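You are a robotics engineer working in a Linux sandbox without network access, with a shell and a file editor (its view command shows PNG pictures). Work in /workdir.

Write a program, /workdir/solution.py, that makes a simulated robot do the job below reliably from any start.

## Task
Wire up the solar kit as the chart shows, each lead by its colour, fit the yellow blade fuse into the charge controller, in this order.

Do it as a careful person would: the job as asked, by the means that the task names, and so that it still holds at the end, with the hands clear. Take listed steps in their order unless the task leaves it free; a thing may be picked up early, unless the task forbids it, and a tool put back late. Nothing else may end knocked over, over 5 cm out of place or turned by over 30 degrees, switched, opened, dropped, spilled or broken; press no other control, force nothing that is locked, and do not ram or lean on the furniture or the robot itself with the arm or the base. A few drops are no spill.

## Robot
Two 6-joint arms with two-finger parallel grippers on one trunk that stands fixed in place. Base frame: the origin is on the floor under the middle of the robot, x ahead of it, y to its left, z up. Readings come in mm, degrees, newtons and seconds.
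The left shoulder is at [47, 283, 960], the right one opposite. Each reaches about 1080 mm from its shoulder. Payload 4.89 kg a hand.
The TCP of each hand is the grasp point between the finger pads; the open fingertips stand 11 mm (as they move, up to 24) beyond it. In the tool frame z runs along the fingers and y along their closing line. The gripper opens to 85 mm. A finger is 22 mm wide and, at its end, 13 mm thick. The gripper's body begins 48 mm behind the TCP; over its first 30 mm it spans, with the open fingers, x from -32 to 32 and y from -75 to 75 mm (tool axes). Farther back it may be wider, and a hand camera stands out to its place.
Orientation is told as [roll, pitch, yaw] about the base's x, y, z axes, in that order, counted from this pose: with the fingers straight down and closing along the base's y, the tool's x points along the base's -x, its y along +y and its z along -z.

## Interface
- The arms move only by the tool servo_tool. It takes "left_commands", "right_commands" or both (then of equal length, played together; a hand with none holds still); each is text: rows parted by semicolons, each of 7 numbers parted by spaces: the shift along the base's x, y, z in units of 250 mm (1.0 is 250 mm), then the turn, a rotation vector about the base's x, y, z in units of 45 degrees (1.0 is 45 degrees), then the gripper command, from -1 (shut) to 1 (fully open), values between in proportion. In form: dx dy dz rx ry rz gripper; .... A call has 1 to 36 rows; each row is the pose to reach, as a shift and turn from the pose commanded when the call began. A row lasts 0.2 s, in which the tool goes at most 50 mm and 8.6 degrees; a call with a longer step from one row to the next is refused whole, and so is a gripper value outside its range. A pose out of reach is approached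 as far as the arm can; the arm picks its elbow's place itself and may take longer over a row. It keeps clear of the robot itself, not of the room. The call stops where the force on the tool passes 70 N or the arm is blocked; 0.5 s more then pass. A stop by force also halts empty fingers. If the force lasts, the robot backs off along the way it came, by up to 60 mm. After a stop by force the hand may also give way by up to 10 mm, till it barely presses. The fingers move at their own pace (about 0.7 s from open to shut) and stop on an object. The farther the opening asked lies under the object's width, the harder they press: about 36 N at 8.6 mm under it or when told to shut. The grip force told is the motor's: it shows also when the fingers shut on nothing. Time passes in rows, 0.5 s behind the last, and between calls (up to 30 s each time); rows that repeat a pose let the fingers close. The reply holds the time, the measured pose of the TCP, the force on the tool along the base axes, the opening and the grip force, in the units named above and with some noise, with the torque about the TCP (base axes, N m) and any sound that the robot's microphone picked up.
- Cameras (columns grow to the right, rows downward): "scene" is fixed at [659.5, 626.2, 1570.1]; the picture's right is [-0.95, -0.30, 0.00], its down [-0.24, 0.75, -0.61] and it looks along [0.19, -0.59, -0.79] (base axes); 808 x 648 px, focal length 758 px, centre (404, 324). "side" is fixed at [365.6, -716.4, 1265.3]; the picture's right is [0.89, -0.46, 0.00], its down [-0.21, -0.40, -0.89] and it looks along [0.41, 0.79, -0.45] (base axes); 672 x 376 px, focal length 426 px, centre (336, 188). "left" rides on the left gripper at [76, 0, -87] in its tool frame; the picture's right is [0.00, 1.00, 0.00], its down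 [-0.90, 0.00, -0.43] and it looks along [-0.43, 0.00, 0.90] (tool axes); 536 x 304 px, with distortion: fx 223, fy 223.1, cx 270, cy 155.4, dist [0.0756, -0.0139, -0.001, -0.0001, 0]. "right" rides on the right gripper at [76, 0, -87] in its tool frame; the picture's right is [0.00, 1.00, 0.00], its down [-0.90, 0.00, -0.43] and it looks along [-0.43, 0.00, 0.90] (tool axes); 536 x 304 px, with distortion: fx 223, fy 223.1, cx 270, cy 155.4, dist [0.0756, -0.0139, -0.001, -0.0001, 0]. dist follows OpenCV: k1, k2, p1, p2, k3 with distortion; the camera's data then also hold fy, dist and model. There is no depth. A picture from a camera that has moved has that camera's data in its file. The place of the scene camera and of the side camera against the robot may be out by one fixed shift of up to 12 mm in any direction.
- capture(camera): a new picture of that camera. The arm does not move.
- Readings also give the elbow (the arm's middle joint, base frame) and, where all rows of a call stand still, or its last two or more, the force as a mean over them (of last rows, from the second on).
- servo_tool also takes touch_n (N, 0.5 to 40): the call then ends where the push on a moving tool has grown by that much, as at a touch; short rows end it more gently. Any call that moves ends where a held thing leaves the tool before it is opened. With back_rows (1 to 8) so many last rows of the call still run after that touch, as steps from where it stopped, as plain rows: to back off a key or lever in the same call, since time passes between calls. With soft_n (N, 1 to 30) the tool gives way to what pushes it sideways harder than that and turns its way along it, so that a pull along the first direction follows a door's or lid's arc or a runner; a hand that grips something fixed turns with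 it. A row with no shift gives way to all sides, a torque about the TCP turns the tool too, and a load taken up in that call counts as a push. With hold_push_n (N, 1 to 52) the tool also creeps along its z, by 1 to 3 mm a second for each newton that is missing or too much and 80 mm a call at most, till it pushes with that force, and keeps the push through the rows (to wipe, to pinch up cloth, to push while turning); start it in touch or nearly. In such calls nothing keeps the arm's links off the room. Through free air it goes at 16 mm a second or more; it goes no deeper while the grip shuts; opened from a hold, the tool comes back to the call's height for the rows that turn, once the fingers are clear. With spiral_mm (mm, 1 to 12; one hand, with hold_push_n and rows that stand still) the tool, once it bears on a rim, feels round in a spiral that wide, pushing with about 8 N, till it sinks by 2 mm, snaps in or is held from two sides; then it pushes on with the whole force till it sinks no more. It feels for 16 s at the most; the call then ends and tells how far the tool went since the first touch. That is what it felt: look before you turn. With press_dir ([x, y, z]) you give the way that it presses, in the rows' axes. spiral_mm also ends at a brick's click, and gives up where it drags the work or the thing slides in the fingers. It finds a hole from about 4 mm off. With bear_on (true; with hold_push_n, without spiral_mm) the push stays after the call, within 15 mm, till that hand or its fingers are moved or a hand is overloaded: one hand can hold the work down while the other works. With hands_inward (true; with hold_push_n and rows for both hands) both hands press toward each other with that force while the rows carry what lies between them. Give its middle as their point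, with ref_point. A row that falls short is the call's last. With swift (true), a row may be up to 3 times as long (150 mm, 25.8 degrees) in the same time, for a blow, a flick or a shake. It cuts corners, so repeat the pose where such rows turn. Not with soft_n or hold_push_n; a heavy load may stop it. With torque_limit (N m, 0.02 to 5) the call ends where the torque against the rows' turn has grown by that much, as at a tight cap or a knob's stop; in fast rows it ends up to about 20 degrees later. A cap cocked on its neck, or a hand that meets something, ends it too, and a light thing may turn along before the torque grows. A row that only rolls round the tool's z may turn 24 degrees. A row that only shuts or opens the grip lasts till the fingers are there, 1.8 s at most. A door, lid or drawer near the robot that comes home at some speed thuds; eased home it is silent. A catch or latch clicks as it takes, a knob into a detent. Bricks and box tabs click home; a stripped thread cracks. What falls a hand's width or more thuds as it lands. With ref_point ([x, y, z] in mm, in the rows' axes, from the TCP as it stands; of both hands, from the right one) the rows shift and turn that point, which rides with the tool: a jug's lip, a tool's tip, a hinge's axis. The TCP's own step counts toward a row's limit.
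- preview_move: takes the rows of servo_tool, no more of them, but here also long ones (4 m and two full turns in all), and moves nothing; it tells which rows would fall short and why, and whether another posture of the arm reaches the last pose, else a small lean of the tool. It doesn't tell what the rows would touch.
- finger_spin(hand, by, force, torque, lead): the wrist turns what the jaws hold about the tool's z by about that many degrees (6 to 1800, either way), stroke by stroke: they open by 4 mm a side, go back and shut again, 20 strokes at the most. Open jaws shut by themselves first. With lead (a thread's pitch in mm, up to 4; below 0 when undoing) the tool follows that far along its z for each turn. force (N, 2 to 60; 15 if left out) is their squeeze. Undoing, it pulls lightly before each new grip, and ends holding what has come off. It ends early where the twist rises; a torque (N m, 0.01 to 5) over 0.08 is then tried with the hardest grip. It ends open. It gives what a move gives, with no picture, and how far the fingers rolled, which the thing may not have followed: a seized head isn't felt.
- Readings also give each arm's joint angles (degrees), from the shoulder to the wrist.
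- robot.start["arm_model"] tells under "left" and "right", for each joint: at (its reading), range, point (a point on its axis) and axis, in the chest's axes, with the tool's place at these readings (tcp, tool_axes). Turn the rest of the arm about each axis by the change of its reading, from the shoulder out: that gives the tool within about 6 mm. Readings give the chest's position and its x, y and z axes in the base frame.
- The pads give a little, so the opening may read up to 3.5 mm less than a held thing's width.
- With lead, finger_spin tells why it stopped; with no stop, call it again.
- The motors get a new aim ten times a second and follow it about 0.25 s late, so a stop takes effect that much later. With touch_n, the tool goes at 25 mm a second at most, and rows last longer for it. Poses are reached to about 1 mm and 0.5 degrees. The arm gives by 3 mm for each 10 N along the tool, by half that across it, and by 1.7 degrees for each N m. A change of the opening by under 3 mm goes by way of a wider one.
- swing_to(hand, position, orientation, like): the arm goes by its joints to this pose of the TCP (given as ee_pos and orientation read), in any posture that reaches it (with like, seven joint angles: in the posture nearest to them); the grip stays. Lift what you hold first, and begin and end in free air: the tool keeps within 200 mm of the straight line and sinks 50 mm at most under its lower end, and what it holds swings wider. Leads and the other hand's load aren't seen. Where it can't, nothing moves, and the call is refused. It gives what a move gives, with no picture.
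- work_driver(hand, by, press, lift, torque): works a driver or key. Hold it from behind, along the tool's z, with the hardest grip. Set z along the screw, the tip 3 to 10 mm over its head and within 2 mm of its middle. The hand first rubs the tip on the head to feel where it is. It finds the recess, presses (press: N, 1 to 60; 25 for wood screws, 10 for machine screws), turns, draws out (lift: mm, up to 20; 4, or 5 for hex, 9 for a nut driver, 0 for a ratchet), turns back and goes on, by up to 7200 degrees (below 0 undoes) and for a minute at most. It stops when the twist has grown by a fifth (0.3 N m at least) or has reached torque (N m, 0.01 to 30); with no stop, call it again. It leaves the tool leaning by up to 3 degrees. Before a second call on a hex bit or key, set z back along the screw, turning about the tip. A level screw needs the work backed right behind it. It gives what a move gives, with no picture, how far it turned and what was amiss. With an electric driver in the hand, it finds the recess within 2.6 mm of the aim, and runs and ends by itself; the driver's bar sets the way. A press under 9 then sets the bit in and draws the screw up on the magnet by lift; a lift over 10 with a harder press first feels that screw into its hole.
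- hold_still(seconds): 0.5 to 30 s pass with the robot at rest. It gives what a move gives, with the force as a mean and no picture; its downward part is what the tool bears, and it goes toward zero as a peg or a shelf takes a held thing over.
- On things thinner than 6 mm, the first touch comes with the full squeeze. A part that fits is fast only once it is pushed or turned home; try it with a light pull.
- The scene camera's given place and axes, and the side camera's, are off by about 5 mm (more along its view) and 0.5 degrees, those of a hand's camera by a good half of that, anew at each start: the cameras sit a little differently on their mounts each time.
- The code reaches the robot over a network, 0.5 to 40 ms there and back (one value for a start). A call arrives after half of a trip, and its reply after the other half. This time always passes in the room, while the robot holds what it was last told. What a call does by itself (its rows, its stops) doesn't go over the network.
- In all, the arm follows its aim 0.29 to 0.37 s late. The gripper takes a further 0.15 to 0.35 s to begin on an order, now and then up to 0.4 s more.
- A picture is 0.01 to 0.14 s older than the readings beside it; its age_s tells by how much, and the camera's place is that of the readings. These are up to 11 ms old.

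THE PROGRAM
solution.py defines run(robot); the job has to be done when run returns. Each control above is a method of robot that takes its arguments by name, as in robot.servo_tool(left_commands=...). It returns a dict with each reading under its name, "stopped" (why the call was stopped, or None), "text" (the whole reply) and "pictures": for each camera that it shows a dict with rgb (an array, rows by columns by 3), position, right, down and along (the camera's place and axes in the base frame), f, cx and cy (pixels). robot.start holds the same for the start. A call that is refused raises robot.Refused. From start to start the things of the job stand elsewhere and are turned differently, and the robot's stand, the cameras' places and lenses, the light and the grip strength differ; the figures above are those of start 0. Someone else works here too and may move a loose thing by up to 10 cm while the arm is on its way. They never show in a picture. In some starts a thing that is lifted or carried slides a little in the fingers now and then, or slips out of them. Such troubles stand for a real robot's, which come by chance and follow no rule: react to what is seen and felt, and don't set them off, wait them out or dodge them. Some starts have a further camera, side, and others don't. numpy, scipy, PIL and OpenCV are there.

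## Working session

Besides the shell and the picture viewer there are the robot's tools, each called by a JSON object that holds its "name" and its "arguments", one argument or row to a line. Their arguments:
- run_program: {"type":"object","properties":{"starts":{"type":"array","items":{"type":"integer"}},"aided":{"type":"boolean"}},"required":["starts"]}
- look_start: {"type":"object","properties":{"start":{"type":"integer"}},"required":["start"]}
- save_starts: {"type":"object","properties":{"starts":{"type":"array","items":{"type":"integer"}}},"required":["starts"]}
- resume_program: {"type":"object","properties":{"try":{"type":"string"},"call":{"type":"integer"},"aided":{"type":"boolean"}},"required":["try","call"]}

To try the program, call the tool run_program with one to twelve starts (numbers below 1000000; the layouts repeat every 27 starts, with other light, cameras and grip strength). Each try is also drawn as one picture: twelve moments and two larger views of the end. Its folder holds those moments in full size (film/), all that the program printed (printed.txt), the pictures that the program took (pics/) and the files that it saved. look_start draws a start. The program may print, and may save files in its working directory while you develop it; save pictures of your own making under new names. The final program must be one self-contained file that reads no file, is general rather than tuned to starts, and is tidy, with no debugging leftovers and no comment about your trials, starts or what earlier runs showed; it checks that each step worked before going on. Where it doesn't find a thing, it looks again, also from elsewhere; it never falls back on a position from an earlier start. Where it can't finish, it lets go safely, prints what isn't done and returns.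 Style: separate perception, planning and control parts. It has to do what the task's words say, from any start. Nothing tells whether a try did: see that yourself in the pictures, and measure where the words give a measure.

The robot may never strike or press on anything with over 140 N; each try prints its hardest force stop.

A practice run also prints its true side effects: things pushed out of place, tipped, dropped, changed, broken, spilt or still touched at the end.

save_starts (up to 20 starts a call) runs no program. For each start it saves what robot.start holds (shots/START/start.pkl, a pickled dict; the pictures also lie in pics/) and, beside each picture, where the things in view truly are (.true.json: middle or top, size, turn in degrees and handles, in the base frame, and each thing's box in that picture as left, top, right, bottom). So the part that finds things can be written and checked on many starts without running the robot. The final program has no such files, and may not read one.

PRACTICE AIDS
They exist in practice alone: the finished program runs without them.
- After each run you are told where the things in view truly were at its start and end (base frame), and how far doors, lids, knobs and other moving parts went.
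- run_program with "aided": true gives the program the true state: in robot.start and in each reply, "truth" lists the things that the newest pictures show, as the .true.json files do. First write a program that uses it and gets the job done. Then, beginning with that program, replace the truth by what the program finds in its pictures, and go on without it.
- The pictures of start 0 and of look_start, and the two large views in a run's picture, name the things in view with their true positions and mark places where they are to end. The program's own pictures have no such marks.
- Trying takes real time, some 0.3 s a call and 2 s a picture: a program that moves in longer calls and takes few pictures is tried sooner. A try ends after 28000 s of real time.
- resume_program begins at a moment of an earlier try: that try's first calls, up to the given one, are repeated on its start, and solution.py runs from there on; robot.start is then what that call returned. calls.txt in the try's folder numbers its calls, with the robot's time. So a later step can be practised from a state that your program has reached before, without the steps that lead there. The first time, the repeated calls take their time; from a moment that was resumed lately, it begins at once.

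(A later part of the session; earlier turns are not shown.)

```bash
cd /workdir && cat src/40_space* src/42_grasps* src/44_plans*
```

```text
# ======================================================================================
# Planning
# ======================================================================================

WRIST_RADIUS = 45.0
HOVER_HEIGHT = 55.0


class ArmModel:
    """The reach of one arm with its elbow up, from the robot's own description of its joints."""

    def __init__(self, joints, chest):
        points, axes = np.array(joints["point"], float), np.array(joints["axis"], float)
        wrist = points[5] + axes[5] * ((points[6] - points[5]) @ axes[5])
        self.base = chest.to_world(points[0])
        self.offset = (wrist - points[0]) @ axes[1]
        self.hand = np.linalg.norm(joints["tcp"] - wrist)
        upper, fore, self.link = np.linalg.norm(
            np.cross([points[3] - points[1], points[4] - points[3], wrist - points[4]], axes[1]), axis=1)
        self.longest = upper + fore - 20.0

    def heading(self, pose):
        """The heading of the plane in which the arm folds."""
        out = pose.p - self.hand * pose.R[:, 2] - self.base
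        return heading_of(out) - math.degrees(math.asin(self.offset / max(math.hypot(*out[:2]), 200.0)))

    def wrist_balls(self, pose):
        """Centres of balls that hold the wrist; None if the pose is out of reach."""
        heading = self.heading(pose)
        ahead, side = heading_vector(heading), heading_vector(heading + 90)
        link = unit(np.cross(pose.R[:, 2], side))
        wrist = pose.p - self.hand * pose.R[:, 2]
        joint = wrist - self.link * link
        stretch = math.hypot((joint - self.base) @ ahead, joint[2] - self.base[2])
        if not 300 < stretch < self.longest or link @ pose.R[:, 0] > math.cos(math.radians(14)):
            return None
        return np.vstack([wrist + np.outer((-25, 15, 50, 85), pose.R[:, 2]), wrist - np.outer((50, 115), link),
                          joint - np.outer((0.4, 0.8, 1.2), self.offset * side)])


@functools.lru_cache(maxsize=None)
def hand_points(opening):
    """Points on the hand's surface, in the tool frame."""
    inner, tip = opening / 2, fingertip_reach(opening)
    knuckle = 63 + 0.25 * inner
    points = []
    for back in range(0, 100, 8):
        outer = np.interp(back, (0, 26, 36, 46, 54, 84), (*(inner + vec(13, 13, 18, 30, 34)), knuckle))
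        half = 11 if back < 30 else 14
        for side in (-1, 1):
            points += [(x, side * y, tip - back) for x in (-half, 0, half) for y in ((inner + outer) / 2, outer)]
            points += [(x, side * inner, tip - back) for x in ((-11, 11) if back < 38 else (-20, 20))]
    for angle in np.radians(np.arange(0, 360, 24)):
        points += [(radius * math.cos(angle), 40 * math.sin(angle), z)
                   for radius, z in ((32, -48), (32, -70), (39, -88), (39, -115), (41, -142))]
    for low, high in (((45, -16, -116), (98, 16, -80)), ((-58, -21, -118), (-35, 21, -79))):
        points += list(itertools.product(*np.linspace(low, high, 3).T))
    return np.array(points, float)


def gap_to_boxes(points, boxes):
    """The least distance from any of the points to any of the boxes."""
    outside = np.maximum(np.maximum(boxes[:, :1] - points, points - boxes[:, 1:]), 0)
    return math.sqrt((outside ** 2).sum(axis=2).min(initial=1e8))


def lean_and_spin(axes):
    """Split a tool orientation into its lean from the vertical (a rotation vector) and a spin about it."""
    lean = unit(np.cross(-UP, axes[:, 2])) * math.degrees(math.acos(np.clip(-axes[2, 2], -1, 1)))
    return lean, heading_of((from_rotvec(-lean) @ axes @ FINGERS_DOWN)[:, 0])


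class Space:
    """Where the hands may go: within their reach and clear of the table and the kit."""

    TRAVEL_HEIGHT = 50.0     # over the table: above the loose things and the leads
    TRAVEL_GAP = 10.0

    def __init__(self, start):
        chest = Pose(vec(*start["chest position"]), np.array(start["chest axes"], float).T)
        self.arms = {hand: ArmModel(start["arm_model"][hand], chest) for hand in HANDS}
        self.frame = level_pose(BENCH_HEIGHT * UP, 0.0)
        self.boxes = np.zeros((0, 2, 3))

    def update(self, kit, things=()):
        """Take the kit as it now stands, and these loose things, as obstacles."""
        corners = [kit.frame.to_local(thing.pose.to_world(thing.extent)) for thing in things]
        loose = np.reshape([(points.min(axis=0), points.max(axis=0)) for points in corners], (-1, 2, 3))
        self.frame, self.boxes = kit.frame, np.concatenate([kit.device_boxes(), kit.plug_boxes(), loose])

    def gap(self, hand, pose, opening, floor=0.0, load=()):
        """The hand's distance from the kit; -1 if out of reach or lower than floor over the table."""
        balls = self.arms[hand].wrist_balls(pose)
        if balls is None:
            return -1.0
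        points = self.frame.to_local(pose.to_world(np.vstack([hand_points(round(opening)), *load])))
        if points[:, 2].min() < floor:
            return -1.0
        near = (self.boxes[:, 0] < points.max(axis=0) + 60) & (self.boxes[:, 1] > points.min(axis=0) - 60)
        return min(gap_to_boxes(points, self.boxes[near.all(axis=1)]),
                   gap_to_boxes(self.frame.to_local(balls), self.boxes) - WRIST_RADIUS)

    def path(self, hand, waypoints, step=10.0):
        """Closely spaced poses through the waypoints; the wrist spins the way that its joint allows."""
        def coordinates(pose):
            (lean, spin), ahead = lean_and_spin(pose.R), self.arms[hand].heading(pose)
            return np.r_[pose.p, lean, ahead + wrap(spin - ahead)]

        poses = [waypoints[0]]
        for a, b in itertools.pairwise(map(coordinates, waypoints)):
            count = math.ceil(max(np.linalg.norm((b - a)[:3]), 4 * np.linalg.norm((b - a)[3:]), 1e-3) / step)
            poses += [Pose(c[:3], from_rotvec(c[3:6]) @ tool_axes(c[6])) for c in np.linspace(a, b, count + 1)[1:]]
        return poses

    def clear(self, hand, waypoints, opening, margin, floor=0.0, load=()):
        return all(self.gap(hand, pose, opening, floor, load) >= margin
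                   for pose in self.path(hand, waypoints, 15.0)[:0:-1])

    def route(self, hand, start, goal, opening, load=(), arch=0.0):
        """Waypoints from start to goal, as straight as the kit allows, or arched; None if there is no way."""
        gaps = [self.gap(hand, end, opening, -9, load) for end in (start, goal)]
        margin = np.clip(0.6 * min(gaps), 0.2, self.TRAVEL_GAP)
        points = np.vstack([hand_points(round(opening)), *load])
        lowest = min(end.to_world(points)[:, 2].min() for end in (start, goal))
        floor = min(self.TRAVEL_HEIGHT, lowest - self.frame.p[2] - 3)

        def aside(pose, back, up):
            inward = unit((self.arms[hand].base - pose.p) * vec(1, 1, 0))
            return pose.shifted(back * unit(inward - self.frame.R[:, 0]) + up * UP)

        detours = sorted(itertools.product((0, 40, 90, 170), (0, 30, 80, 160)), key=sum)
        ends = ((start, goal), (goal, start))
        tries = [[aside(pose.shifted(0.15 * (other.p - pose.p)), back, arch) for pose, other in ends]
                 for back in (0, 40, 90) if arch > 20]
        tries += [[]] + [[aside(start, *way), aside(goal, *way)] for way in detours[1:]]
        tries += [[aside(start, 0, up), aside(start, back, up), aside(goal, back, up), aside(goal, 0, up)]
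                  for back in (90, 170) for up in (0, 60, 120)]
        for vias in tries:
            if self.clear(hand, [start, *vias, goal], opening, margin, floor, load):
                return [*vias, goal]
        return None

    def viewpoint(self, hand, target, distance, heading=0.0, tilt=0.0, roll=0.0, opening=85.0):
        """A pose that shows the target clear of the fingers, as near the wish as can be; else None."""
        for more_tilt, farther in sorted(itertools.product((0, 8, 16, 26), (0, 30, 70, 120)),
                                         key=lambda change: 5 * change[0] + change[1]):
            axes = tool_axes(heading, tilt + more_tilt, roll)
            pose = Pose(target - axes @ (CLEAR_SIGHT * (distance + farther) + CAMERA_IN_TOOL), axes)
            if self.gap(hand, pose, opening, self.TRAVEL_HEIGHT) > 1.5 * self.TRAVEL_GAP:
                return pose
        return None

    def parking(self, hand):
        base = self.arms[hand].base
        return Pose(base + vec(470.0, math.copysign(130.0, base[1]), 120.0), FINGERS_DOWN)


# --- Grasps ---------------------------------------------------------------------------

class Style(NamedTuple):
    """How the hand sits on a thing that lies flat."""
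    spin: float      # the hand's heading less the thing's: a multiple of 90
    skew: float      # further spin, which the closing fingers pass on to the thing
    tilt: float
    roll: float
    along: float     # how far ahead of the thing's middle the fingertips are, in the hand's heading
    spare: float     # opening beyond the thing's width
    rise: float      # the fingertips' height over the surface

    @property
    def height(self):
        """The height on the thing's side from which the pads bite."""
        return self.rise + (self.spare / 2 + 13) * abs(math.sin(math.radians(self.roll)))


def styles(highest, **options):
    """The combinations of the options, each given as {value: cost}, as (cost, style)."""
    choices = itertools.product(*(options[name].items() for name in Style._fields))
    priced = [(sum(cost for _, cost in choice), Style(*(value for value, _ in choice))) for choice in choices]
    return sorted((cost, style) for cost, style in priced
                  if style.height <= highest and not (style.roll and (abs(style.tilt) > 25 or abs(style.along) > 2)))


def end_on_styles(over, half_width):
    """Pinches on a thing's two ends, above what sticks out of them; they need no room at its sides."""
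    priced = styles(99, spin={90: 6, 270: 6}, skew={0: 0}, tilt={25: 0, 15: 1, 38: 2}, roll={0: 0},
                    along={-1: 0, -4: 1, -7: 3}, spare={12: 0}, rise={0: 0})

    def rise(style):
        tilt = math.radians(style.tilt)
        return over - max(11 * math.cos(tilt) - style.along - half_width, 0) * math.tan(tilt)

    return [(cost, style._replace(rise=max(rise(style), 2.0))) for cost, style in priced]


HIGHEST_BITE = {"plug": 7.0, "fuse": 5.0, "rest": 10.0, "lead": 5.0}
PLUGGING_STYLES = styles(5.5, spin={0: 0}, skew={0: 0, 12: 3, -12: 3, 24: 12, -24: 12}, tilt={25: 0, 15: 2, 35: 3, 5: 5},
                         roll={0: 0, 10: 8, -10: 8}, along={-2: 0, -7: 4, 2: 5}, spare={14: 0, 7: 4}, rise={1.5: 0, 4.6: 4})
FITTING_STYLES = styles(1.0, spin={180: 0}, skew={0: 0}, tilt={-55: 0, -48: 2}, roll={0: 0}, along={-4: 0},
                        spare={12: 0, 8: 3}, rise={0.8: 0})
MOVING_STYLES = {
    "plug": sorted(end_on_styles(11.0, 3.7) + styles(
        5.5, spin={0: 0, 180: 2}, skew={0: 0, 20: 5, -20: 5}, tilt={15: 0, 30: 2, 0: 1, -15: 2, -30: 4},
        roll={0: 0, 10: 5, -10: 5}, along={0: 0, -12: 4, 12: 4}, spare={14: 0, 7: 4}, rise={1.5: 0, 4.6: 4})),
    "fuse": sorted(end_on_styles(5.6, 11.0) + styles(
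        4.6, spin={0: 0, 180: 0}, skew={0: 0}, tilt={15: 0, 30: 2, 0: 1, -15: 1, -30: 3},
        roll={0: 0, 8: 5, -8: 5}, along={0: 0, -8: 3, 8: 3}, spare={14: 0, 8: 3}, rise={1.2: 0, 4.5: 6})),
    "rest": styles(9, spin={0: 0, 90: 0, 180: 0, 270: 0}, skew={0: 0}, tilt={10: 0, 25: 1, -10: 1, -25: 3}, roll={0: 0},
                   along={0: 0, -14: 3, 14: 3}, spare={14: 0, 8: 3}, rise={6.5: 0}),
    "lead": styles(1, spin={0: 0, 180: 0}, skew={0: 0, 20: 3, -20: 3}, tilt={0: 0, 15: 1, -15: 1, 30: 4, -30: 4},
                   roll={0: 0}, along={0: 0}, spare={14: 0, 8: 2}, rise={0.0: 0}),
}


def backed_off(pose, height=HOVER_HEIGHT):
    """The pose drawn back along the fingers till it is about that much higher."""
    return pose.shifted(-pose.R[:, 2] * height / max(-pose.R[2, 2], 0.8))


@dataclass
class Grasp:
    hand: str
    thing: Thing
    style: Style

    def __post_init__(self):
        self.width = self.thing.size[0 if self.style.spin % 180 else 1]
        self.opening = self.width + self.style.spare
        self.pose = self._tool_pose(self.style)

    @property
    def family(self):
        """Grasps of one family are alike enough to fail for the same reason."""
        return self.thing.kind, self.style.spin, *np.round(self.thing.pose.p[:2] / 25)

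    def held(self):
        """The thing's pose in the tool frame, once the fingers have shut and squared it."""
        square = self.style._replace(skew=0, roll=0, rise=self.style.height)
        return self._tool_pose(square).inverse() @ self.thing.pose

    def _tool_pose(self, style):
        pose = self.thing.pose
        axes = tool_axes(pose.heading + style.spin + style.skew, style.tilt, style.roll)
        pinch = pose.p + style.along * heading_vector(pose.heading + style.spin)
        drop = 11 * abs(axes[2, 0]) + (self.opening / 2 + 13) * abs(axes[2, 1])
        tip = vec(*pinch[:2], self.thing.underside + style.rise + drop)
        across = unit(axes[:, 1] * vec(1, 1, 0))
        tip += across * ((pinch + 3 * UP - tip) @ axes[:, 1]) / (across @ axes[:, 1])
        return Pose(tip - fingertip_reach(self.width) * axes[:, 2], axes)

    def crowding(self, clutter):
        """The cost of what lies where the fingertips land, and where they sweep as they shut."""
        def filled(layer, inner, outer, below):
            x, y, back = np.meshgrid(np.linspace(-11, 11, 8), np.linspace(inner, outer, 6), (0, 10))
            strip = np.column_stack([x.ravel(), y.ravel(), fingertip_reach(self.width) - back.ravel()])
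            points = self.pose.to_world(np.vstack([strip, strip * vec(1, -1, 1)]))
            return min(1.0, 16 * (clutter.at(layer, points) * (points[:, 2] - self.thing.underside < below)).mean())

        side, inner, outer = self.width / 2, self.opening / 2, self.opening / 2 + 13.5
        landing, sweep = (2, 6) if self.style.rise > 4 else (8, 22) if self.thing.kind != "lead" else (30, 30)
        return (45 * filled(clutter.raised, side, outer, 19) + landing * filled(clutter.flat, inner, outer, 9)
                + sweep * filled(clutter.flat, side, inner, 12))


def can_enter(space, hand, pose, opening, margin=2.0):
    """Whether the hand can come down along its fingers to this pose."""
    return all(space.gap(hand, backed_off(pose, share * HOVER_HEIGHT), opening, -1.0) >= margin
               for share in (0.0, 1.0, 0.25, 0.5, 0.75))


def grasps_by_cost(space, thing, priced_styles, hands, more_cost, limit):
    """The grasps that the hands can make, cheapest first, as (cost, grasp)."""
    hands = sorted(hands, key=lambda hand: abs(space.arms[hand].base[1] - thing.pose.p[1]))
    margin = 2.0 if thing.underside < space.frame.p[2] + 30 else 0.3
    waiting = []
    for number, (cost, style) in enumerate([*priced_styles, (limit, None)]):
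        while waiting and waiting[0][0] <= min(cost, limit):
            total, _, grasp = heapq.heappop(waiting)
            yield total, grasp
        if cost >= limit:
            return
        for rank, hand in enumerate(hands):
            grasp = Grasp(hand, thing, style)
            if can_enter(space, hand, grasp.pose, grasp.opening, margin):
                tight = max(0.0, 6 - space.gap(hand, grasp.pose, grasp.opening, -1.0))
                heapq.heappush(waiting, (cost + rank + tight + more_cost(grasp), (number, rank), grasp))


# --- What to do with a thing ----------------------------------------------------------

@dataclass
class Plan:
    """One step for a thing: "fit" it where it belongs, or "carry" or "slide" what is grasped to the place."""
    cost: float
    action: str
    grasp: Grasp
    place: Pose = None
    socket: tuple = None


def cheapest(*plans):
    return min(filter(None, plans), key=lambda plan: plan.cost, default=None)


class Planner:
    DETOUR = 13.0          # the cost of setting a thing down and taking it anew
    TUG = 24.0             # the cost of drawing a plug out by its lead
    RETRY = 14.0           # the cost of a grasp like one that has failed
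    LIMIT = 80.0

    def __init__(self, space, kit):
        self.space, self.kit = space, kit
        self.failures = Counter()

    def plugging_pose(self, hand, held, socket):
        """The tool's pose with the held plug home in the socket, rolled as little as can be; else None."""
        seat = self.kit.seat(socket)
        for roll in (0, 12, -12, 24, -24):
            pose = Pose(seat.p, seat.R @ turn("x", roll)) @ held.inverse()
            steps = (pose, pose.shifted(-25 * seat.R[:, 0]), backed_off(pose, 25), backed_off(pose))
            if all(self.space.gap(hand, step, PLUG_WIDTH + 12) >= 2.0 for step in steps):
                return pose
        return None

    def fitting_pose(self, hand, held):
        """The tool's pose with the held fuse home in its holder; None if the hand cannot get there."""
        for heading in (0, 180):
            pose = self.kit.fuse_seat(heading) @ held.inverse()
            if all(self.space.gap(hand, pose.shifted(up * UP), FUSE_WIDTH) > 0 for up in (12, 45)):
                return pose
        return None

    def for_plug(self, plug, clutter, socket):
        def pluggable(grasp):
            return self.plugging_pose(grasp.hand, grasp.held, socket) is not None

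        def usable(place):
            return self._direct(replace(plug, pose=place), None, PLUGGING_STYLES[:2], pluggable) is not None

        anchors = [self.kit.sockets[other] for other, colour in self.kit.seated.items() if colour == plug.colour]
        places = [(cost, place) for cost, place in self._table_places(plug, clutter)
                  if all(np.linalg.norm(place.p - anchor) < LEAD_LENGTH - 60 for anchor in anchors)]
        best = self._direct(plug, clutter, PLUGGING_STYLES, pluggable)
        best = cheapest(best, self._carrying(plug, clutter, places, usable, best))
        best = cheapest(best, self._tugging(plug, clutter, best))
        return best and replace(best, socket=socket)

    def for_clearing(self, plug, clutter, is_clear):
        """Carry the plug to a clear place near the table's front."""
        places = [(cost + 0.03 * self.kit.frame.to_local(place.p)[0], place)
                  for cost, place in self._table_places(plug, clutter, (0,)) if is_clear(place.p)]
        best = self._carrying(plug, clutter, places, lambda place: True, None) if places else None
        return cheapest(best, self._tugging(plug, clutter, best))

    def for_fuse(self, fuse, clutter, fit):
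        """Fit the fuse if that is asked and it lies well; else bring it onto the controller's top."""
        def fittable(grasp):
            return self.fitting_pose(grasp.hand, grasp.held) is not None

        def usable(place):
            on_table = place.p[2] < self.kit.table + 30
            return on_table or self._direct(replace(fuse, pose=place), None, FITTING_STYLES, fittable) is not None

        direct = self._direct(fuse, clutter, FITTING_STYLES, fittable) if fit else None
        places = [(0.02 * abs(heading) + 0.05 * x, self._on_controller(x, y, heading))
                  for x, y in ((30, 58), (30, -58), (45, 65), (45, -65)) for heading in (40, -40, 65, -65, 95, -95)]
        places += [(cost + self.DETOUR, place) for cost, place in self._table_places(fuse, clutter)]
        return cheapest(direct, self._carrying(fuse, clutter, places, usable, direct))

    def for_rest(self, rest, clutter, home):
        """Slide the fuse rest back to where it was."""
        place = level_pose(home.p, rest.pose.heading + wrap(2 * (home.heading - rest.pose.heading)) / 2)
        for cost, grasp in self._grasps(rest, clutter, MOVING_STYLES["rest"], HANDS, self.LIMIT):
            if self._can_slide(grasp, place):
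                return Plan(cost, "slide", grasp, place)
        return None

    def _grasps(self, thing, clutter, priced_styles, hands, limit):
        def more_cost(grasp):
            return grasp.crowding(clutter) + self.RETRY * self.failures[grasp.family] if clutter else 0.0

        return grasps_by_cost(self.space, thing, priced_styles, hands, more_cost, limit)

    def _direct(self, thing, clutter, priced_styles, serves):
        style = priced_styles[0][1]
        hands = [hand for hand in HANDS
                 if any(serves(Grasp(hand, thing, style._replace(tilt=style.tilt + more))) for more in (0, 10))]
        for cost, grasp in self._grasps(thing, clutter, priced_styles, hands, self.LIMIT):
            if serves(grasp):
                return Plan(cost, "fit", grasp)
        return None

    def _carrying(self, thing, clutter, places, usable, rival):
        """The cheapest way to set the thing down at a usable place, if that is cheaper than the rival plan."""
        best, limit = None, rival.cost - self.DETOUR if rival else self.LIMIT
        places = sorted(places, key=lambda priced: priced[0])
        is_usable = functools.cache(lambda index: usable(places[index][1]))
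        for cost, grasp in itertools.islice(self._grasps(thing, clutter, MOVING_STYLES[thing.kind], HANDS, limit), 30):
            for index, (more, place) in enumerate(places):
                total = cost + more - places[0][0]
                if total >= limit:
                    break
                if can_enter(self.space, grasp.hand, place @ grasp.held.inverse(), grasp.opening, 0.3) and is_usable(index):
                    best, limit = Plan(total + self.DETOUR, "carry", grasp, place), total
                    break
        return best

    def _tugging(self, plug, clutter, rival):
        """The cheapest way to draw the plug backward by its lead, if that is cheaper than the rival plan."""
        best, limit = None, (rival.cost if rival else self.LIMIT) - self.TUG
        shifts = [plug.pose.R @ vec(-back, aside, 0) for back in (45, 70, 95) for aside in (0, 30, -30)]
        prices = [self._cramping(plug.pose.p + shift, clutter) + 0.04 * np.linalg.norm(shift) for shift in shifts]
        for index, stretch in list(enumerate(clutter.stretches))[1::2]:
            for cost, grasp in itertools.islice(self._grasps(stretch, clutter, MOVING_STYLES["lead"], HANDS, limit), 4):
                for price, shift in sorted(zip(prices, shifts), key=lambda priced: priced[0]):
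                    total = cost + 0.4 * index + 0.5 * (price - min(prices))
                    if total < limit and self._can_slide(grasp, stretch.pose.shifted(shift)):
                        best, limit = Plan(total + self.TUG, "slide", grasp, stretch.pose.shifted(shift)), total
        return best

    def _can_slide(self, grasp, place):
        end = place @ grasp.thing.pose.inverse() @ grasp.pose
        return (can_enter(self.space, grasp.hand, end, grasp.opening)
                and self.space.clear(grasp.hand, [grasp.pose, end], grasp.width, 2.0, -1.0))

    def _cramping(self, point, clutter):
        """The cost of leaving a thing at this point of the table."""
        x = self.kit.frame.to_local(point)[0]
        return 0.4 * (max(0.0, 42 - clutter.at(clutter.room, point)) + max(0.0, x + 60)
                      + 2 * max(0.0, self.kit.table_front + 45 - x))

    def _table_places(self, thing, clutter, swings=(20, 55, 100)):
        """Roomy places on the table near the thing, with it turned toward the kit, as (cost, pose)."""
        frame = self.kit.frame
        now = frame.inverse() @ thing.pose
        places = []
        for x in np.arange(-75, self.kit.table_front + 55, -25):
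            for y in now.p[1] + np.arange(-300, 301, 25):
                spot = vec(x, y, HALF_HEIGHT[thing.kind])
                cost = 0.03 * np.linalg.norm(spot - now.p) + self._cramping(frame.to_world(spot), clutter)
                for swing in {round(np.clip(-now.heading, -most, most)) for most in swings}:
                    if np.linalg.norm(spot - now.p) > 30 or abs(swing) > 30:
                        heading = now.heading + swing
                        places.append((cost + 0.03 * abs(heading), frame @ level_pose(spot, heading)))
        return places

    def _on_controller(self, x, y, heading):
        return self.kit.frame @ level_pose((x, y, CASE_HEIGHT + HALF_HEIGHT["fuse"]), heading)

    def resting_place(self, thing, now, others):
        """Where to put a held thing down for a fresh grip: near where it is, clear of the kit and the others."""
        local = self.kit.frame.to_local(now.p)
        if thing.kind == "fuse" and local[0] > -30:
            return self._on_controller(30, 58, 40)
        x = np.clip(local[0], self.kit.table_front + 60, -100)
        strands = [self.kit.frame.to_local(self.kit.sockets[socket])[1] for socket in self.kit.seated]

        def cost(spot):
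            point = self.kit.frame.to_world(spot)
            return (0.1 * np.linalg.norm(spot - local) + sum(max(0.0, 75 - other.distance(point)) for other in others)
                    + sum(0.3 * max(0.0, 40 - abs(spot[1] - y)) for y in strands))

        spot = min((vec(x, local[1] + aside, HALF_HEIGHT[thing.kind]) for aside in range(-100, 101, 10)), key=cost)
        return level_pose(self.kit.frame.to_world(spot), now.heading)

    def dragging(self, thing):
        """(hand, tool pose with its shut fingertips on the thing, shift) to draw it out; else None."""
        top = thing.pose.p + HALF_HEIGHT[thing.kind] * UP
        shift = -max(self.kit.frame.to_local(top)[0] + 55, 40) * self.kit.frame.R[:, 0]
        best, best_gap = None, 1.5
        for hand, heading, tilt, roll in itertools.product(HANDS, range(-90, 91, 22), (0, 10, 20, 30), range(-30, 31, 10)):
            axes = tool_axes(heading, tilt, roll)
            points = hand_points(0) @ axes.T
            pose = Pose(top - points[points[:, 2] < points[:, 2].min() + 1].mean(axis=0), axes)
            steps = [backed_off(pose, up) for up in (0, 30, 60, 90)] + [pose.shifted(share * shift) for share in (0.3, 0.6, 1)]
            gap = math.inf
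            for step in steps:
                gap = min(gap, self.space.gap(hand, step, 0), 12.0) if gap > best_gap else gap
            if gap > best_gap:
                best, best_gap = (hand, pose, shift), gap
        return best
```

```bash
cd /workdir && cat src/50_arms* src/52_skills*
```

```text
# ======================================================================================
# Control
# ======================================================================================

class Arms:
    """Moves the hands and keeps their latest readings and the poses last commanded."""

    MOST_ROWS = 36
    ROW_TURN = 8.0

    def __init__(self, robot, space):
        self.robot, self.space, self.reading = robot, space, robot.start
        self.aim = {hand: self.pose(hand) for hand in HANDS}
        self.width = {hand: 0.0 if self.reading[hand + "_grasp_force"] > 5 else self.opening(hand) for hand in HANDS}
        self.cameras = {}

    def pose(self, hand):
        return Pose(vec(*self.reading[hand + "_ee_pos"]),
                    turn("xyz", self.reading[hand + "_orientation"]) @ FINGERS_DOWN)

    def opening(self, hand):
        return float(np.clip(self.reading[hand + "_opening"], 0.0, 85.0))

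    def force(self, hand):
        return vec(*self.reading[hand + "_ft_force"])

    def heard_catch(self):
        return any(sound in str(self.reading.get("heard", "")) for sound in ("snap", "click"))

    def _call(self, rows, **options):
        """One servo call; rows holds a list of poses for each hand that moves. Returns why it stopped."""
        commands = {}
        for hand, poses in rows.items():
            aim, grip = self.aim[hand], np.clip(self.width[hand] / 42.5 - 1, -1, 1)
            numbers = [np.r_[(pose.p - aim.p) / 250, to_rotvec(pose.R @ aim.R.T) / 45, grip] for pose in poses]
            commands[hand + "_commands"] = "; ".join(" ".join(f"{n:.5f}" for n in row) for row in numbers)
        try:
            self.reading = self.robot.servo_tool(**commands, **options)
        except self.robot.Refused as refusal:
            raise Setback(f"a move was refused: {refusal}") from refusal
        for hand, poses in rows.items():
            strayed = np.linalg.norm(self.pose(hand).p - poses[-1].p) > 25
            gave_way = self.reading["stopped"] or "hold_push_n" in options
            self.aim[hand] = self.pose(hand) if gave_way or strayed else poses[-1]
        return self.reading["stopped"]

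    def _rows(self, hand, waypoints, pace):
        """Poses one row apart along the waypoints, with a gentle start and end; pace is mm a row."""
        poses = self.space.path(hand, [self.aim[hand], *waypoints], pace / 12)
        efforts = [max(np.linalg.norm(b.p - a.p) / pace, np.linalg.norm(to_rotvec(b.R @ a.R.T)) / self.ROW_TURN)
                   for a, b in itertools.pairwise(poses)]
        done = np.cumsum([0.0] + efforts)
        for count in itertools.count(1):
            steps = np.minimum(0.3 * np.minimum(np.arange(1, count + 1), np.arange(count, 0, -1)), 0.9)
            if steps.sum() >= done[-1]:
                marks = np.cumsum(steps)[:-1] * done[-1] / steps.sum()
                return [poses[index] for index in np.searchsorted(done, marks)] + [poses[-1]]

    def follow(self, routes, pace=48.0, rest=2, **options):
        """Take each hand along its waypoints, then rest for some rows. Returns why it stopped early."""
        rows = {hand: self._rows(hand, waypoints, pace) for hand, waypoints in routes.items()}
        count = max(map(len, rows.values())) + rest
        rows = {hand: poses + poses[-1:] * (count - len(poses)) for hand, poses in rows.items()}
        for first in range(0, count, self.MOST_ROWS):
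            stopped = self._call({hand: poses[first:first + self.MOST_ROWS] for hand, poses in rows.items()}, **options)
            if stopped:
                return stopped
        return None

    def move(self, hand, *waypoints, **options):
        stopped = self.follow({hand: waypoints}, **options)
        if stopped:
            raise Setback(f"the {hand} hand was stopped: {stopped}")

    def travel(self, goals, load=(), arch=0.0, **options):
        """Take each hand to its goal by a route that keeps clear of the kit."""
        for hand in goals:
            if self.space.gap(hand, self.aim[hand], self.opening(hand), 0.6 * HOVER_HEIGHT) < 0.3:
                self.follow({hand: [backed_off(self.aim[hand])]}, pace=20.0, rest=0)
        routes = {hand: self.space.route(hand, self.aim[hand], goal, max(self.opening(hand), self.width[hand]), load, arch)
                  for hand, goal in goals.items()}
        if None in routes.values():
            raise Setback("there is no clear way for the hand")
        stopped = self.follow(routes, **options)
        if stopped:
            raise Setback(f"a hand was stopped on its way: {stopped}")

    def work_at(self, hand, goal, **options):
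        """Take the hand to the goal, with the other hand parked out of its way."""
        other = HANDS[1 - HANDS.index(hand)]
        parking = self.space.parking(other)
        goals = {hand: goal}
        if np.linalg.norm(self.aim[other].p - parking.p) > 30:
            side = math.copysign(1.0, parking.p[1])
            goals[other] = parking
            if side * self.aim[other].p[1] - max(side * goal.p[1], side * self.aim[hand].p[1]) < 330:
                self.travel({other: goals.pop(other)}, rest=0)
        self.travel(goals, **options)

    def view(self, hand, target, distance, heading=0.0, tilt=0.0, roll=0.0):
        """Look at the target with this hand, or the nearer one. Returns a list of one view, or none."""
        nearest = sorted(HANDS, key=lambda h: abs(self.space.arms[h].base[1] - target[1])
                         + 0.1 * np.linalg.norm(self.aim[h].p - target))
        for hand in [hand] if hand else nearest:
            goal = self.space.viewpoint(hand, target, distance, heading, tilt, roll, self.width[hand])
            if goal is not None:
                self.work_at(hand, goal, rest=4)
                return [self.look(hand)]
        return []

    def settle(self, hand, goal):
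        """Wait till the hand has come to rest, and take out what error is left."""
        self.move(hand, goal, pace=20.0, rest=3)
        self.aim[hand] = self.pose(hand)
        if np.linalg.norm(self.aim[hand].p - goal.p) > 0.5:
            self.move(hand, goal, pace=20.0)

    def probe(self, hand, goal, touch, pace=4.0):
        """Go slowly toward the goal. True if the hand touched something on the way."""
        return bool(self.follow({hand: [goal]}, pace=pace, rest=1, touch_n=touch))

    def press(self, hand, poses, direction, force, **options):
        """Go through the poses, one a row, while pushing with that force."""
        self._call({hand: poses}, hold_push_n=force, press_dir=list(map(float, direction)), **options)

    def hold(self, hand, rows=3):
        self._call({hand: [self.aim[hand]] * rows})

    def grip(self, hand, width):
        self.width[hand] = width
        self.hold(hand)

    def look(self, hand):
        picture = self.robot.capture(camera=hand)["pictures"][hand]
        if hand not in self.cameras:
            self.cameras[hand] = Camera(picture)
        return View(self.cameras[hand], picture, self.pose(hand), self.opening(hand))


class Skills:
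    """What one hand does with one thing. Each skill checks itself and raises Setback if it failed."""

    def __init__(self, arms, planner):
        self.arms, self.planner, self.kit = arms, planner, planner.kit
        self.grasp = None      # of the thing now in a hand
        self.held = None       # its pose in the tool frame

    @property
    def load(self):
        return (self.held.to_world(self.grasp.thing.extent),)

    def close_in(self, grasp, neighbours):
        """Hover over the thing and look again; returns the grasp made to fit what is seen."""
        arms, hand, thing = self.arms, grasp.hand, grasp.thing
        arms.width[hand] = grasp.opening
        arms.work_at(hand, backed_off(grasp.pose), rest=3)
        if thing.kind == "lead":
            return grasp
        fresh = refit(thing, arms.look(hand), self.kit, neighbours)
        trace("refit", fresh.pose.p - thing.pose.p, "m%.2f t%.2f" % (fresh.match, fresh.trust))  #DEV
        if fresh.trust > 0.3 and fresh.match < 0.33:
            raise Moved(f"the {thing.name} is no longer where it was")
        return Grasp(hand, fresh, grasp.style)

    def pinch(self, grasp):
        """Come down over the thing by touch, and shut the fingers on it."""
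        arms, hand, thing = self.arms, grasp.hand, grasp.thing
        by_touch = thing.kind == "lead" or 5 < thing.underside - self.kit.table < CASE_HEIGHT - 5
        arms.settle(hand, backed_off(grasp.pose, 20.0))
        if arms.probe(hand, backed_off(grasp.pose, -4.0 * by_touch), 3.0):
            short = arms.pose(hand).p[2] - grasp.pose.p[2]
            trace("touch short %.1f" % short)  #DEV
            if short > max(HIGHEST_BITE[thing.kind] - grasp.style.height, 1.5):
                arms.move(hand, backed_off(grasp.pose))
                raise Setback(f"the fingers met something above the {thing.name}")
            arms.move(hand, arms.aim[hand].shifted(0.6 * UP))
        self.held = grasp.held.shifted((grasp.pose.p - arms.pose(hand).p) @ grasp.pose.R * vec(1, 0, 1))
        arms.grip(hand, 0.0)
        self.grasp = grasp
        opening = arms.opening(hand)
        # A wide grip may have caught another lead as well, so it is only a second choice.
        if not self.holding() or opening > grasp.width + 2.0 and not self.planner.failures[grasp.family]:
            self.let_go()
            raise Setback(f"the fingers shut to {opening:.1f} mm on the {thing.name}")

    def lift(self):
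        hand = self.grasp.hand
        self.arms.move(hand, backed_off(self.arms.aim[hand]), pace=25.0, rest=0)
        self.check_grip()

    def holding(self):
        """Whether the opening fits the thing; a plug may also be held across its corners."""
        widest = self.grasp.width * math.sqrt(2) if self.grasp.thing.kind == "plug" else self.grasp.width
        return max(self.grasp.width - 3.5, 1.0) < self.arms.opening(self.grasp.hand) < widest + 2.0

    def check_grip(self):
        if not self.holding():
            raise Setback(f"the {self.grasp.thing.name} slipped out of the fingers")

    def carry(self, goal, rest=2):
        """Take the held thing to the goal; a plug goes in an arch, so that its lead clears the table."""
        hand, options = self.grasp.hand, {}
        if self.grasp.thing.kind == "plug":
            options = {"arch": min(0.35 * np.linalg.norm(goal.p - self.arms.aim[hand].p), 130.0), "touch_n": 6.0}
        self.arms.travel({hand: goal}, self.load, pace=32.0, rest=rest, **options)
        self.check_grip()

    def let_go(self):
        hand, opening = self.grasp.hand, self.grasp.opening
        self.grasp = None
        self.arms.grip(hand, opening)
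        self.arms.move(hand, backed_off(self.arms.aim[hand]), pace=25.0, rest=0)

    def set_down(self, place):
        """Lower the held thing at the place till it touches, and let go."""
        arms, hand = self.arms, self.grasp.hand
        pose = place @ self.held.inverse()
        self.carry(backed_off(pose), rest=0)
        arms.move(hand, pose.shifted(20 * UP), pace=20.0)
        if arms.probe(hand, pose.shifted(-1.0 * UP), 2.5):
            arms.move(hand, arms.aim[hand].shifted(0.7 * UP), rest=0)
        self.let_go()

    def slide(self, place):
        """Draw the held thing along the table to the place, and let go."""
        arms, hand = self.arms, self.grasp.hand
        start = arms.aim[hand].shifted(2 * UP)
        arms.follow({hand: [start, place @ self.grasp.thing.pose.inverse() @ start]}, pace=5.0, touch_n=6.0)
        self.let_go()

    def plug_in(self, socket):
        arms, hand, inward = self.arms, self.grasp.hand, self.kit.frame.R[:, 0]
        home = self.planner.plugging_pose(hand, self.held, socket)
        if home is None:
            raise Setback(f"the {self.grasp.thing.name} sits too badly in the fingers")
        ready = home.shifted(-19 * inward)
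        self.carry(home.shifted(45 * UP - 45 * inward), rest=0)
        arms.move(hand, ready.shifted(8 * UP - 6 * inward), ready, pace=20.0, rest=0)
        if not self._insert(home, ready, self.kit.sockets[socket], 15.0, (-12, -24, 12)):
            arms.move(hand, home.shifted(45 * UP - 60 * inward), pace=15.0)
            raise Setback(f"the {self.grasp.thing.name} would not go into its socket")
        self.kit.seated[socket] = self.grasp.thing.colour
        self.let_go()

    def fit_fuse(self):
        arms, hand = self.arms, self.grasp.hand
        home = self.planner.fitting_pose(hand, self.held)
        if home is None:
            raise Setback("the fuse sits too badly in the fingers")
        self.carry(home.shifted(45 * UP), rest=0)
        ready = home.shifted((BLADE_LENGTH + 9) * UP)
        if not self._insert(home, ready, self.kit.frame.to_world(HOLDER_TOP), 25.0, (9, -9)):
            arms.move(hand, home.shifted(45 * UP), pace=15.0)
            raise Setback("the fuse would not go into its holder")
        self.let_go()

    def _insert(self, home, ready, mouth, force, rocks):
        """Push the held thing in; feel for the opening if it meets the rim. True once it is heard to catch."""
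        arms, hand, direction = self.arms, self.grasp.hand, unit(home.p - ready.p)
        for search, rim_depth in ((4.0, -6.5), (9.0, math.inf)):
            arms.settle(hand, ready)
            self.check_grip()
            trace_hold(self, home)  #DEV
            arms.probe(hand, home.shifted(0.6 * force * direction), force, pace=2.5)
            trace("push to", (arms.pose(hand).p - home.p), arms.reading.get("heard"))  #DEV
            if not arms.heard_catch() and (arms.pose(hand).p - home.p) @ direction < rim_depth:
                arms.press(hand, [arms.aim[hand]] * 5, direction, 1.2 * force, spiral_mm=search)
                trace("spiral to", (arms.pose(hand).p - home.p), arms.reading.get("heard"))  #DEV
            if arms.heard_catch() or self._rock(mouth, direction, force, rocks):
                return True
            arms.look(hand)  #DEV
            self.check_grip()
            arms.move(hand, arms.aim[hand].shifted(((ready.p - arms.aim[hand].p) @ direction) * direction), pace=6.0, rest=0)
        return False

    def _rock(self, mouth, direction, force, angles):
        """A thing that sits aslant in the fingers binds. Rock it about the mouth till it is heard to catch."""
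        arms, hand, now = self.arms, self.grasp.hand, 0.0
        for goal in (*angles, 0.0):
            start, steps = arms.aim[hand], np.arange(3.0, abs(goal - now) + 1, 3.0) * np.sign(goal - now)
            poses = list(itertools.takewhile(
                lambda pose: arms.space.gap(hand, pose.shifted(-4 * direction), self.grasp.width, 18.0) > 0.5,
                (start.turned(step * start.R[:, 1], mouth) for step in steps)))
            if poses:
                now += steps[len(poses) - 1]
                arms.press(hand, poses, direction, force)
                trace("rock to", now, arms.pose(hand).p - mouth, arms.reading.get("heard"))  #DEV
                if arms.heard_catch():
                    return True
        return False

    def drag(self, hand, pose, shift):
        """Press the shut fingertips lightly on a thing and draw it along the table."""
        arms = self.arms
        arms.width[hand] = 0.0
        arms.work_at(hand, backed_off(pose, 90.0))
        if arms.probe(hand, backed_off(pose, 8.0), 5.0, pace=5.0):
            arms.move(hand, backed_off(pose, 90.0), pace=20.0)
            raise Setback("the hand met something on its way down")
        if arms.probe(hand, pose.shifted(-4 * UP), 2.0, pace=2.0):
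            arms.follow({hand: [arms.aim[hand].shifted(shift)]}, pace=6.0, hold_push_n=3.0, press_dir=[0, 0, -1])
        arms.move(hand, backed_off(arms.aim[hand], 90.0), pace=25.0)
```

```bash
cd /workdir && cat src/60_job*
```

```text
# ======================================================================================
# The job
# ======================================================================================

class Survey:
    """Finds the fixed parts, reads the chart and calibrates the hand cameras."""

    # (distance, heading, tilt, roll) of the looks at the controller's sockets
    CALIBRATION_LOOKS = ((190, 0, 38, 0), (200, 35, 30, 0), (200, 0, 20, 22), (200, 0, 20, -22), (200, -35, 30, 0))

    def __init__(self, arms):
        self.arms, self.space = arms, arms.space
        self.overviews = []

    def find_kit(self):
        frame = self._find_controller()
        self.space.update(Kit(frame))
        views = [view for hand in HANDS for look in self.CALIBRATION_LOOKS
                 for view in self.arms.view(hand, frame.to_world((0, 0, SOCKET_HEIGHT)), *look)]
        kit = Kit(calibrate(views, frame))
        kit.sockets.update({("controller", port): mouth for port, mouth in zip(PORTS, port_mouths(kit.frame))})
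        self._find_devices(kit)
        self.space.update(kit)
        self._locate_sockets(kit)
        self.space.update(kit)
        return kit

    def _overview(self, ahead, spread):
        """One look with each hand, from high up."""
        goals = {hand: self.space.viewpoint(hand, vec(ahead, side * spread, BENCH_HEIGHT + 20), 420, 0, 25)
                 for hand, side in zip(HANDS, (1, -1))}
        self.arms.travel(goals, rest=3)
        views = [self.arms.look(hand) for hand in HANDS]
        self.overviews += views
        return views

    def _find_controller(self):
        for ahead, spread in ((880, 220), (880, 420), (960, 180), (760, 250)):
            for holder in filter(lambda found: found is not None, map(find_holder, self._overview(ahead, spread))):
                guess = level_pose(holder - HOLDER_TOP + 8 * UP, 0.0)
                for distance, tilt in ((200, 40), (270, 32)):
                    for view in self.arms.view(None, guess.to_world((0, 0, SOCKET_HEIGHT)), distance, 0, tilt):
                        frame = find_controller(view, guess)
                        if frame is not None:
                            return frame
        raise Setback("the charge controller was not found")

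    def _find_devices(self, kit):
        for offset in (None, 300, -300, 480, -480):
            if offset is not None:
                self.overviews += self.arms.view(None, kit.frame.to_world((0, offset, 20)), 340, 0, 35)
            places = find_devices(self.overviews, kit.frame)
            if places is not None:
                kit.sockets.update({(device, device): place for device, place in places.items()})
                return
        raise Setback("not all four devices were found")

    def _locate_sockets(self, kit):
        views = []
        for device in sorted(PORTS, key=lambda name: kit.sockets[name, name][1]):
            guess, mouth = kit.sockets[device, device], None
            for distance, heading, tilt in ((160, 0, 40), (160, 25, 35), (160, -25, 35), (130, 0, 48), (200, 0, 25)):
                views += self.arms.view(None, guess, distance, heading, tilt)
                mouth = locate_socket([view for view in views if np.linalg.norm(view.pose.p - guess) < 270], kit.frame, guess)
                if mouth is not None:
                    break
            if mouth is None:
                raise Setback(f"the {device}'s socket was not found")
            kit.sockets[device, device] = mouth

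    def read_wiring(self, kit):
        """The lead colour for each port."""
        for offset, distance, heading, tilt in ((0, 400, 0, 55), (80, 380, 10, 48), (-80, 380, -10, 48), (0, 480, 0, 42)):
            for view in self.arms.view(None, kit.frame.to_world((280, offset, 125)), distance, heading, tilt):
                wiring = read_chart(view, kit.frame)
                trace("chart", wiring)  #DEV
                if wiring is not None:
                    return wiring
        raise Setback("the chart could not be read")


class Bench:
    """Keeps track of the loose things, and looks for them where they are not as last seen."""

    def __init__(self, arms, kit):
        self.arms, self.kit = arms, kit
        self.things = []
        self.fuse_on_table = True

    def take_stock(self):
        frame = self.kit.frame
        views = [view for y in (220, -220) for view in self.arms.view(None, frame.to_world((-180, y, 0)), 310, 0, -6)]
        self.kit.table_front = find_table_front(views, frame) or self.kit.table_front
        self.things = distinct([thing for view in views for colour in (*COLOURS, "wood")
                                for thing in self._sight(view, colour, frame.to_world((-100, 0, 0)), (460, 1100))])

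    def known(self, kind, colour):
        return [thing for thing in self.things if (thing.kind, thing.colour) == (kind, colour)]

    def note(self, old, place):
        """The thing has been moved to the place, or has left the table if there is none."""
        self.things = [thing for thing in self.things if thing.name != old.name or thing.distance(old.pose.p) > 15]
        if place is not None:
            self.things.append(replace(old, pose=place))

    def find(self, kind, colour):
        """Fresh sightings of such things, and of the others of their colour, from the first place that has one."""
        self.fuse_on_table |= kind == "fuse"
        for spot, distance in self._search_spots(kind, colour):
            for view in self.arms.view(None, spot, distance):
                seen = self._sight(view, colour, spot)
                wanted = [thing for thing in seen if thing.kind == kind]
                if wanted and wanted[0].trust < 0.9:
                    seen = self._look_closer(wanted[0], seen)
                    wanted = [thing for thing in seen if thing.kind == kind]
                if wanted:
                    self.things = [thing for thing in self.things if thing.name != wanted[0].name
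                                   or kind == "plug" and thing.distance(view.pose.p) > 200] + wanted
                    return wanted, seen
        raise Missing(f"no {colour} {kind} was found")

    def _look_closer(self, thing, seen):
        for view in self.arms.view(None, thing.pose.p, 215):
            return self._sight(view, thing.colour, thing.pose.p)
        return seen

    def _search_spots(self, kind, colour):
        """(place, distance) of the looks to take: where last seen, then all over the table and between the devices."""
        frame = self.kit.frame
        known = [thing.pose.p for thing in self.known(kind, colour)]
        if len(known) == 2 and np.linalg.norm(known[0] - known[1]) < 120:
            known = [np.mean(known, axis=0)]
        grid = [frame.to_world((x, y, 0)) for x in (-60, -220) for y in (0, 260, -260)]
        grid.sort(key=lambda spot: np.linalg.norm(spot - (known or [frame.p])[0]))
        edges = sorted(y + side * DEVICE_BOXES[device][0][1][1] for (device, _), mouth in self.kit.sockets.items()
                       for y in [0.0 if device == "controller" else frame.to_local(mouth)[1]] for side in (-1, 1))
        gaps = sorted({round((a + b) / 2) for a, b in itertools.pairwise(edges) if 20 < b - a < 75}, key=abs)
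        return ([(spot, 215) for spot in known] + [(spot, 290) for spot in grid]
                + [(frame.to_world((50, y, 0)), 280) for y in gaps]
                + [(frame.to_world((-150, y, 0)), 320) for y in (500, -500)])

    def _sight(self, view, colour, centre, size=(400, 560)):
        fuse_too = colour == "yellow" and self.fuse_on_table
        things = find_things(view, self.kit, colour, centre, size, fuse_too)
        things = distinct(things + (find_on_controller(view, self.kit) if fuse_too else []))
        trace("sight", [(t.name, t.pose.p, round(t.pose.heading), round(t.match, 2), round(t.trust, 2)) for t in things])  #DEV
        return things

    def check_sockets(self):
        """Look at the plugs that were seated, and forget those that are seen to have come out."""
        views = []
        for socket in sorted(self.kit.seated, key=lambda socket: self.kit.sockets[socket][1]):
            mouth, colour = self.kit.sockets[socket], self.kit.seated[socket]
            near = [view for view in views[-1:] if abs(view.pose.p[1] - mouth[1]) < 110]
            fresh = (view for heading in (0, 30, -30) for view in self.arms.view(None, mouth, 190, heading, 25))
            verdicts = []
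            for view in itertools.chain(near, fresh):
                views.append(view)
                verdicts.append(socket_filled(view, self.kit, socket, colour))
                if verdicts[-1] or verdicts.count(False) == 2:
                    break
            if False in verdicts and not any(verdicts):
                print(f"Setback: the {colour} plug has come out of the {socket[0]}")
                trace("SETBACK not seated", socket)  #DEV
                del self.kit.seated[socket]


class Job:
    TRIES = 8          # steps for each plug, and for the fuse
    ROUNDS = 3         # of wiring and checking

    def __init__(self, robot):
        self.arms = Arms(robot, Space(robot.start))
        self.kit = self.wiring = self.bench = self.planner = self.skills = self.rest_home = None
        self.fuse_fitted = False
        JOB[:] = [self]  #DEV

    def prepare(self):
        self.arms.width = dict.fromkeys(HANDS, 28.0)
        survey = Survey(self.arms)
        self.kit = survey.find_kit()
        trace("frame", self.kit.frame.p, "%.2f" % self.kit.frame.heading, {k[0][:3]: v for k, v in self.kit.sockets.items() if k[0] != "controller"})  #DEV
        self.wiring = survey.read_wiring(self.kit)
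        self.planner = Planner(self.arms.space, self.kit)
        self.skills = Skills(self.arms, self.planner)
        self.bench = Bench(self.arms, self.kit)
        self.bench.take_stock()
        self.rest_home = next((rest.pose for rest in self.bench.known("rest", "wood")), None)

    def handle(self, kind, colour, plan_for, settled=lambda thing: False, tries=TRIES):
        """Find a thing and bring it step by step to its goal, looking anew after each step or setback."""
        for _ in range(tries):
            plan = None
            self.arms.space.update(self.kit, self.bench.known("fuse", "yellow") if kind != "fuse" and not self.bench.fuse_on_table else [])
            try:
                things, seen = self.bench.find(kind, colour)
                things = [thing for thing in things[:2 if kind == "plug" else 1] if not settled(thing)]
                if not things:
                    return True
                thing, plan = self._choose(things, seen, plan_for)
                trace("plan", thing.name, thing.pose.p, plan and (plan.action, plan.grasp.thing.kind, "%.0f" % plan.cost, plan.grasp.hand, tuple(round(v, 1) for v in plan.grasp.style), plan.place and (plan.place.p, round(plan.place.heading))))  #DEV
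                if plan is None:
                    self._draw_out(thing)
                elif self._carry_out(thing, plan, [other for other in seen if other is not thing]):
                    return True
            except Missing as missing:
                print(f"Setback: {missing}")
                trace("SETBACK", missing)  #DEV
                return False
            except Setback as setback:
                print(f"Setback: {setback}")
                trace("SETBACK", setback)  #DEV
                if plan is not None and not isinstance(setback, Moved):
                    self.planner.failures[plan.grasp.family] += 1
                self._recover()
        return False

    def _choose(self, things, seen, plan_for):
        """(thing, plan) that is cheapest. The plug nearer the robot is preferred, or the lead would cross itself."""
        things = sorted(things, key=lambda thing: self.kit.frame.to_local(thing.pose.p)[0])
        best, best_cost = (things[0], None), math.inf
        for rank, thing in enumerate(things):
            handicap = 14.0 * rank + 20.0 * max(0.0, 0.9 - min(thing.trust, thing.match))
            if handicap < best_cost:
                plan = plan_for(thing, Clutter(thing, self.kit, [other for other in seen if other is not thing]))
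                if plan is not None and plan.cost + handicap < best_cost:
                    best, best_cost = (thing, plan), plan.cost + handicap
        return best

    def _carry_out(self, thing, plan, neighbours):
        """Do one planned step. True if the thing is then fitted."""
        skills = self.skills
        skills.pinch(skills.close_in(plan.grasp, neighbours))
        if plan.action == "slide":
            skills.slide(plan.place)
        else:
            skills.lift()
            if plan.action == "fit":
                skills.plug_in(plan.socket) if plan.socket else skills.fit_fuse()
                self.bench.note(thing, None)
                return True
            skills.set_down(plan.place)
        self.bench.note(thing, plan.place @ plan.grasp.thing.pose.inverse() @ thing.pose)
        return False

    def _draw_out(self, thing):
        way = self.planner.dragging(thing)
        if way is None:
            raise Missing(f"the {thing.name} is out of the hands' reach")
        self.skills.drag(*way)
        self.bench.note(thing, thing.pose.shifted(way[2]))

    def _recover(self):
        """After a setback, put down what is still in the hand and note where it should be looked for."""
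        skills = self.skills
        if skills.grasp is None:
            return
        hand, thing, opening = skills.grasp.hand, skills.grasp.thing, skills.grasp.opening
        now = self.arms.pose(hand) @ skills.held
        place = self.planner.resting_place(thing, now, [other for other in self.bench.things if other.distance(thing.pose.p) > 15])
        try:
            if skills.holding():
                skills.set_down(place)
            else:
                place = level_pose(vec(*now.p[:2], place.p[2]), now.heading)
        except Setback as setback:
            print(f"Setback: {setback}")
            trace("SETBACK in recovery", setback)  #DEV
        if skills.grasp is not None:
            skills.grasp = None
            self.arms.grip(hand, opening)
        self.bench.note(thing, place)

    def stow_fuse(self):
        """Lay the fuse on the controller, where no lead can cover it or sweep it away."""
        self.bench.fuse_on_table = not self.handle(
            "fuse", "yellow", lambda fuse, clutter: self.planner.for_fuse(fuse, clutter, fit=False),
            settled=lambda fuse: fuse.underside > self.kit.table + CASE_HEIGHT / 2)

    def open_sockets(self, port):
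        return [socket for socket in ((port, port), ("controller", port)) if socket not in self.kit.seated]

    def connect(self, port):
        """Plug in what is still loose of the port's lead."""
        def plan_for(plug, clutter):
            return self.planner.for_plug(plug, clutter, self._socket_for(plug, port))

        for _ in self.open_sockets(port):
            if not self.handle("plug", self.wiring[port], plan_for):
                return

    def _socket_for(self, plug, port):
        """Of two plugs that lie side by side, the left one takes the left socket, so the lead makes no loop."""
        sockets = self.open_sockets(port)
        twins = [other for other in self.bench.known("plug", plug.colour) if other.distance(plug.pose.p) > 5]
        if not twins:
            return sockets[0]
        side = -plug.pose.to_local(twins[0].pose.p)[1]
        return max(sockets, key=lambda socket: side * self.kit.sockets[socket][1])

    def wiring_order(self):
        """A wired lead comes down over the loose ones. The two wide ones cover least, so they go first."""
        def plugs(port):
            return [plug.pose.p for plug in self.bench.known("plug", self.wiring[port])]

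        def covering(pair):
            return sum(max(0.0, 60 + self.kit.depth_under(pair[0], point)) for point in plugs(pair[1]))

        by_span = sorted(PORTS, key=lambda port: abs(self.kit.span(port)))
        wide = min(itertools.permutations(by_span[2:]), key=covering)
        narrow = sorted(by_span[:2], key=lambda port: -np.mean([point @ self.kit.frame.R[:, 0] for point in plugs(port)] or [0]))
        trace("order", [*wide, *narrow])  #DEV
        return [*wide, *narrow]

    def put_aside(self, port, other):
        """Move the port's plugs toward their own sockets, out from where the other port's lead will come down."""
        def room(point):
            return -math.copysign(1.0, self.kit.span(other)) * (point - self.kit.sockets["controller", other]) @ self.kit.frame.R[:, 1]

        def is_clear(point):
            return room(point) > 135 and self.kit.frame.to_local(point)[0] < -170

        self.handle("plug", self.wiring[port], functools.partial(self.planner.for_clearing, is_clear=is_clear),
                    settled=lambda plug: room(plug.pose.p) > 55, tries=4)

    def wire(self):
        order = self.wiring_order()
        for port in order[:2]:
            self.connect(port)
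        self.put_aside(order[3], order[2])
        for _ in range(self.ROUNDS):
            for port in order:
                self.connect(port)
            self.restore_rest()
            self.bench.check_sockets()
            if self.wired:
                return

    @property
    def wired(self):
        return not any(map(self.open_sockets, PORTS))

    def restore_rest(self):
        """Put the fuse rest back if the leads have swept it aside."""
        def in_place(rest):
            trace("rest off by %.0f %.0f" % (rest.distance(self.rest_home.p), wrap(2 * (rest.pose.heading - self.rest_home.heading)) / 2))  #DEV
            return rest.distance(self.rest_home.p) < 35 and abs(wrap(2 * (rest.pose.heading - self.rest_home.heading))) < 40

        if self.rest_home is not None:
            self.handle("rest", "wood", functools.partial(self.planner.for_rest, home=self.rest_home), settled=in_place)

    def fit_fuse(self):
        self.fuse_fitted = self.handle("fuse", "yellow", functools.partial(self.planner.for_fuse, fit=True))

    def withdraw(self):
        for hand in HANDS:
            try:
                self.arms.travel({hand: self.arms.space.parking(hand)})
            except Setback as setback:
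                print(f"Setback: {setback}")

    def undone(self):
        """What is left of the job, in words."""
        if self.wiring is None:
            return ["the whole job"]
        plugs = [f"the {self.wiring[port]} lead's plug in the {device}" for port in PORTS
                 for device, _ in self.open_sockets(port)]
        return plugs + ([] if self.fuse_fitted else ["the fuse"])


def run(robot):
    job = Job(robot)
    try:
        job.prepare()
        job.stow_fuse()
        job.wire()
        for _ in range(job.ROUNDS):
            if job.wired and not job.fuse_fitted:
                job.fit_fuse()
        for y in (200, -200): job.arms.view(None, job.kit.frame.to_world((-100, y, 0)), 330, 0, 0)  #DEV
    except Setback as setback:
        print(f"Given up: {setback}")
    job.withdraw()
    undone = job.undone()
    print("Not done: " + "; ".join(undone) if undone else "Done: the kit is wired and the fuse is fitted.")
```

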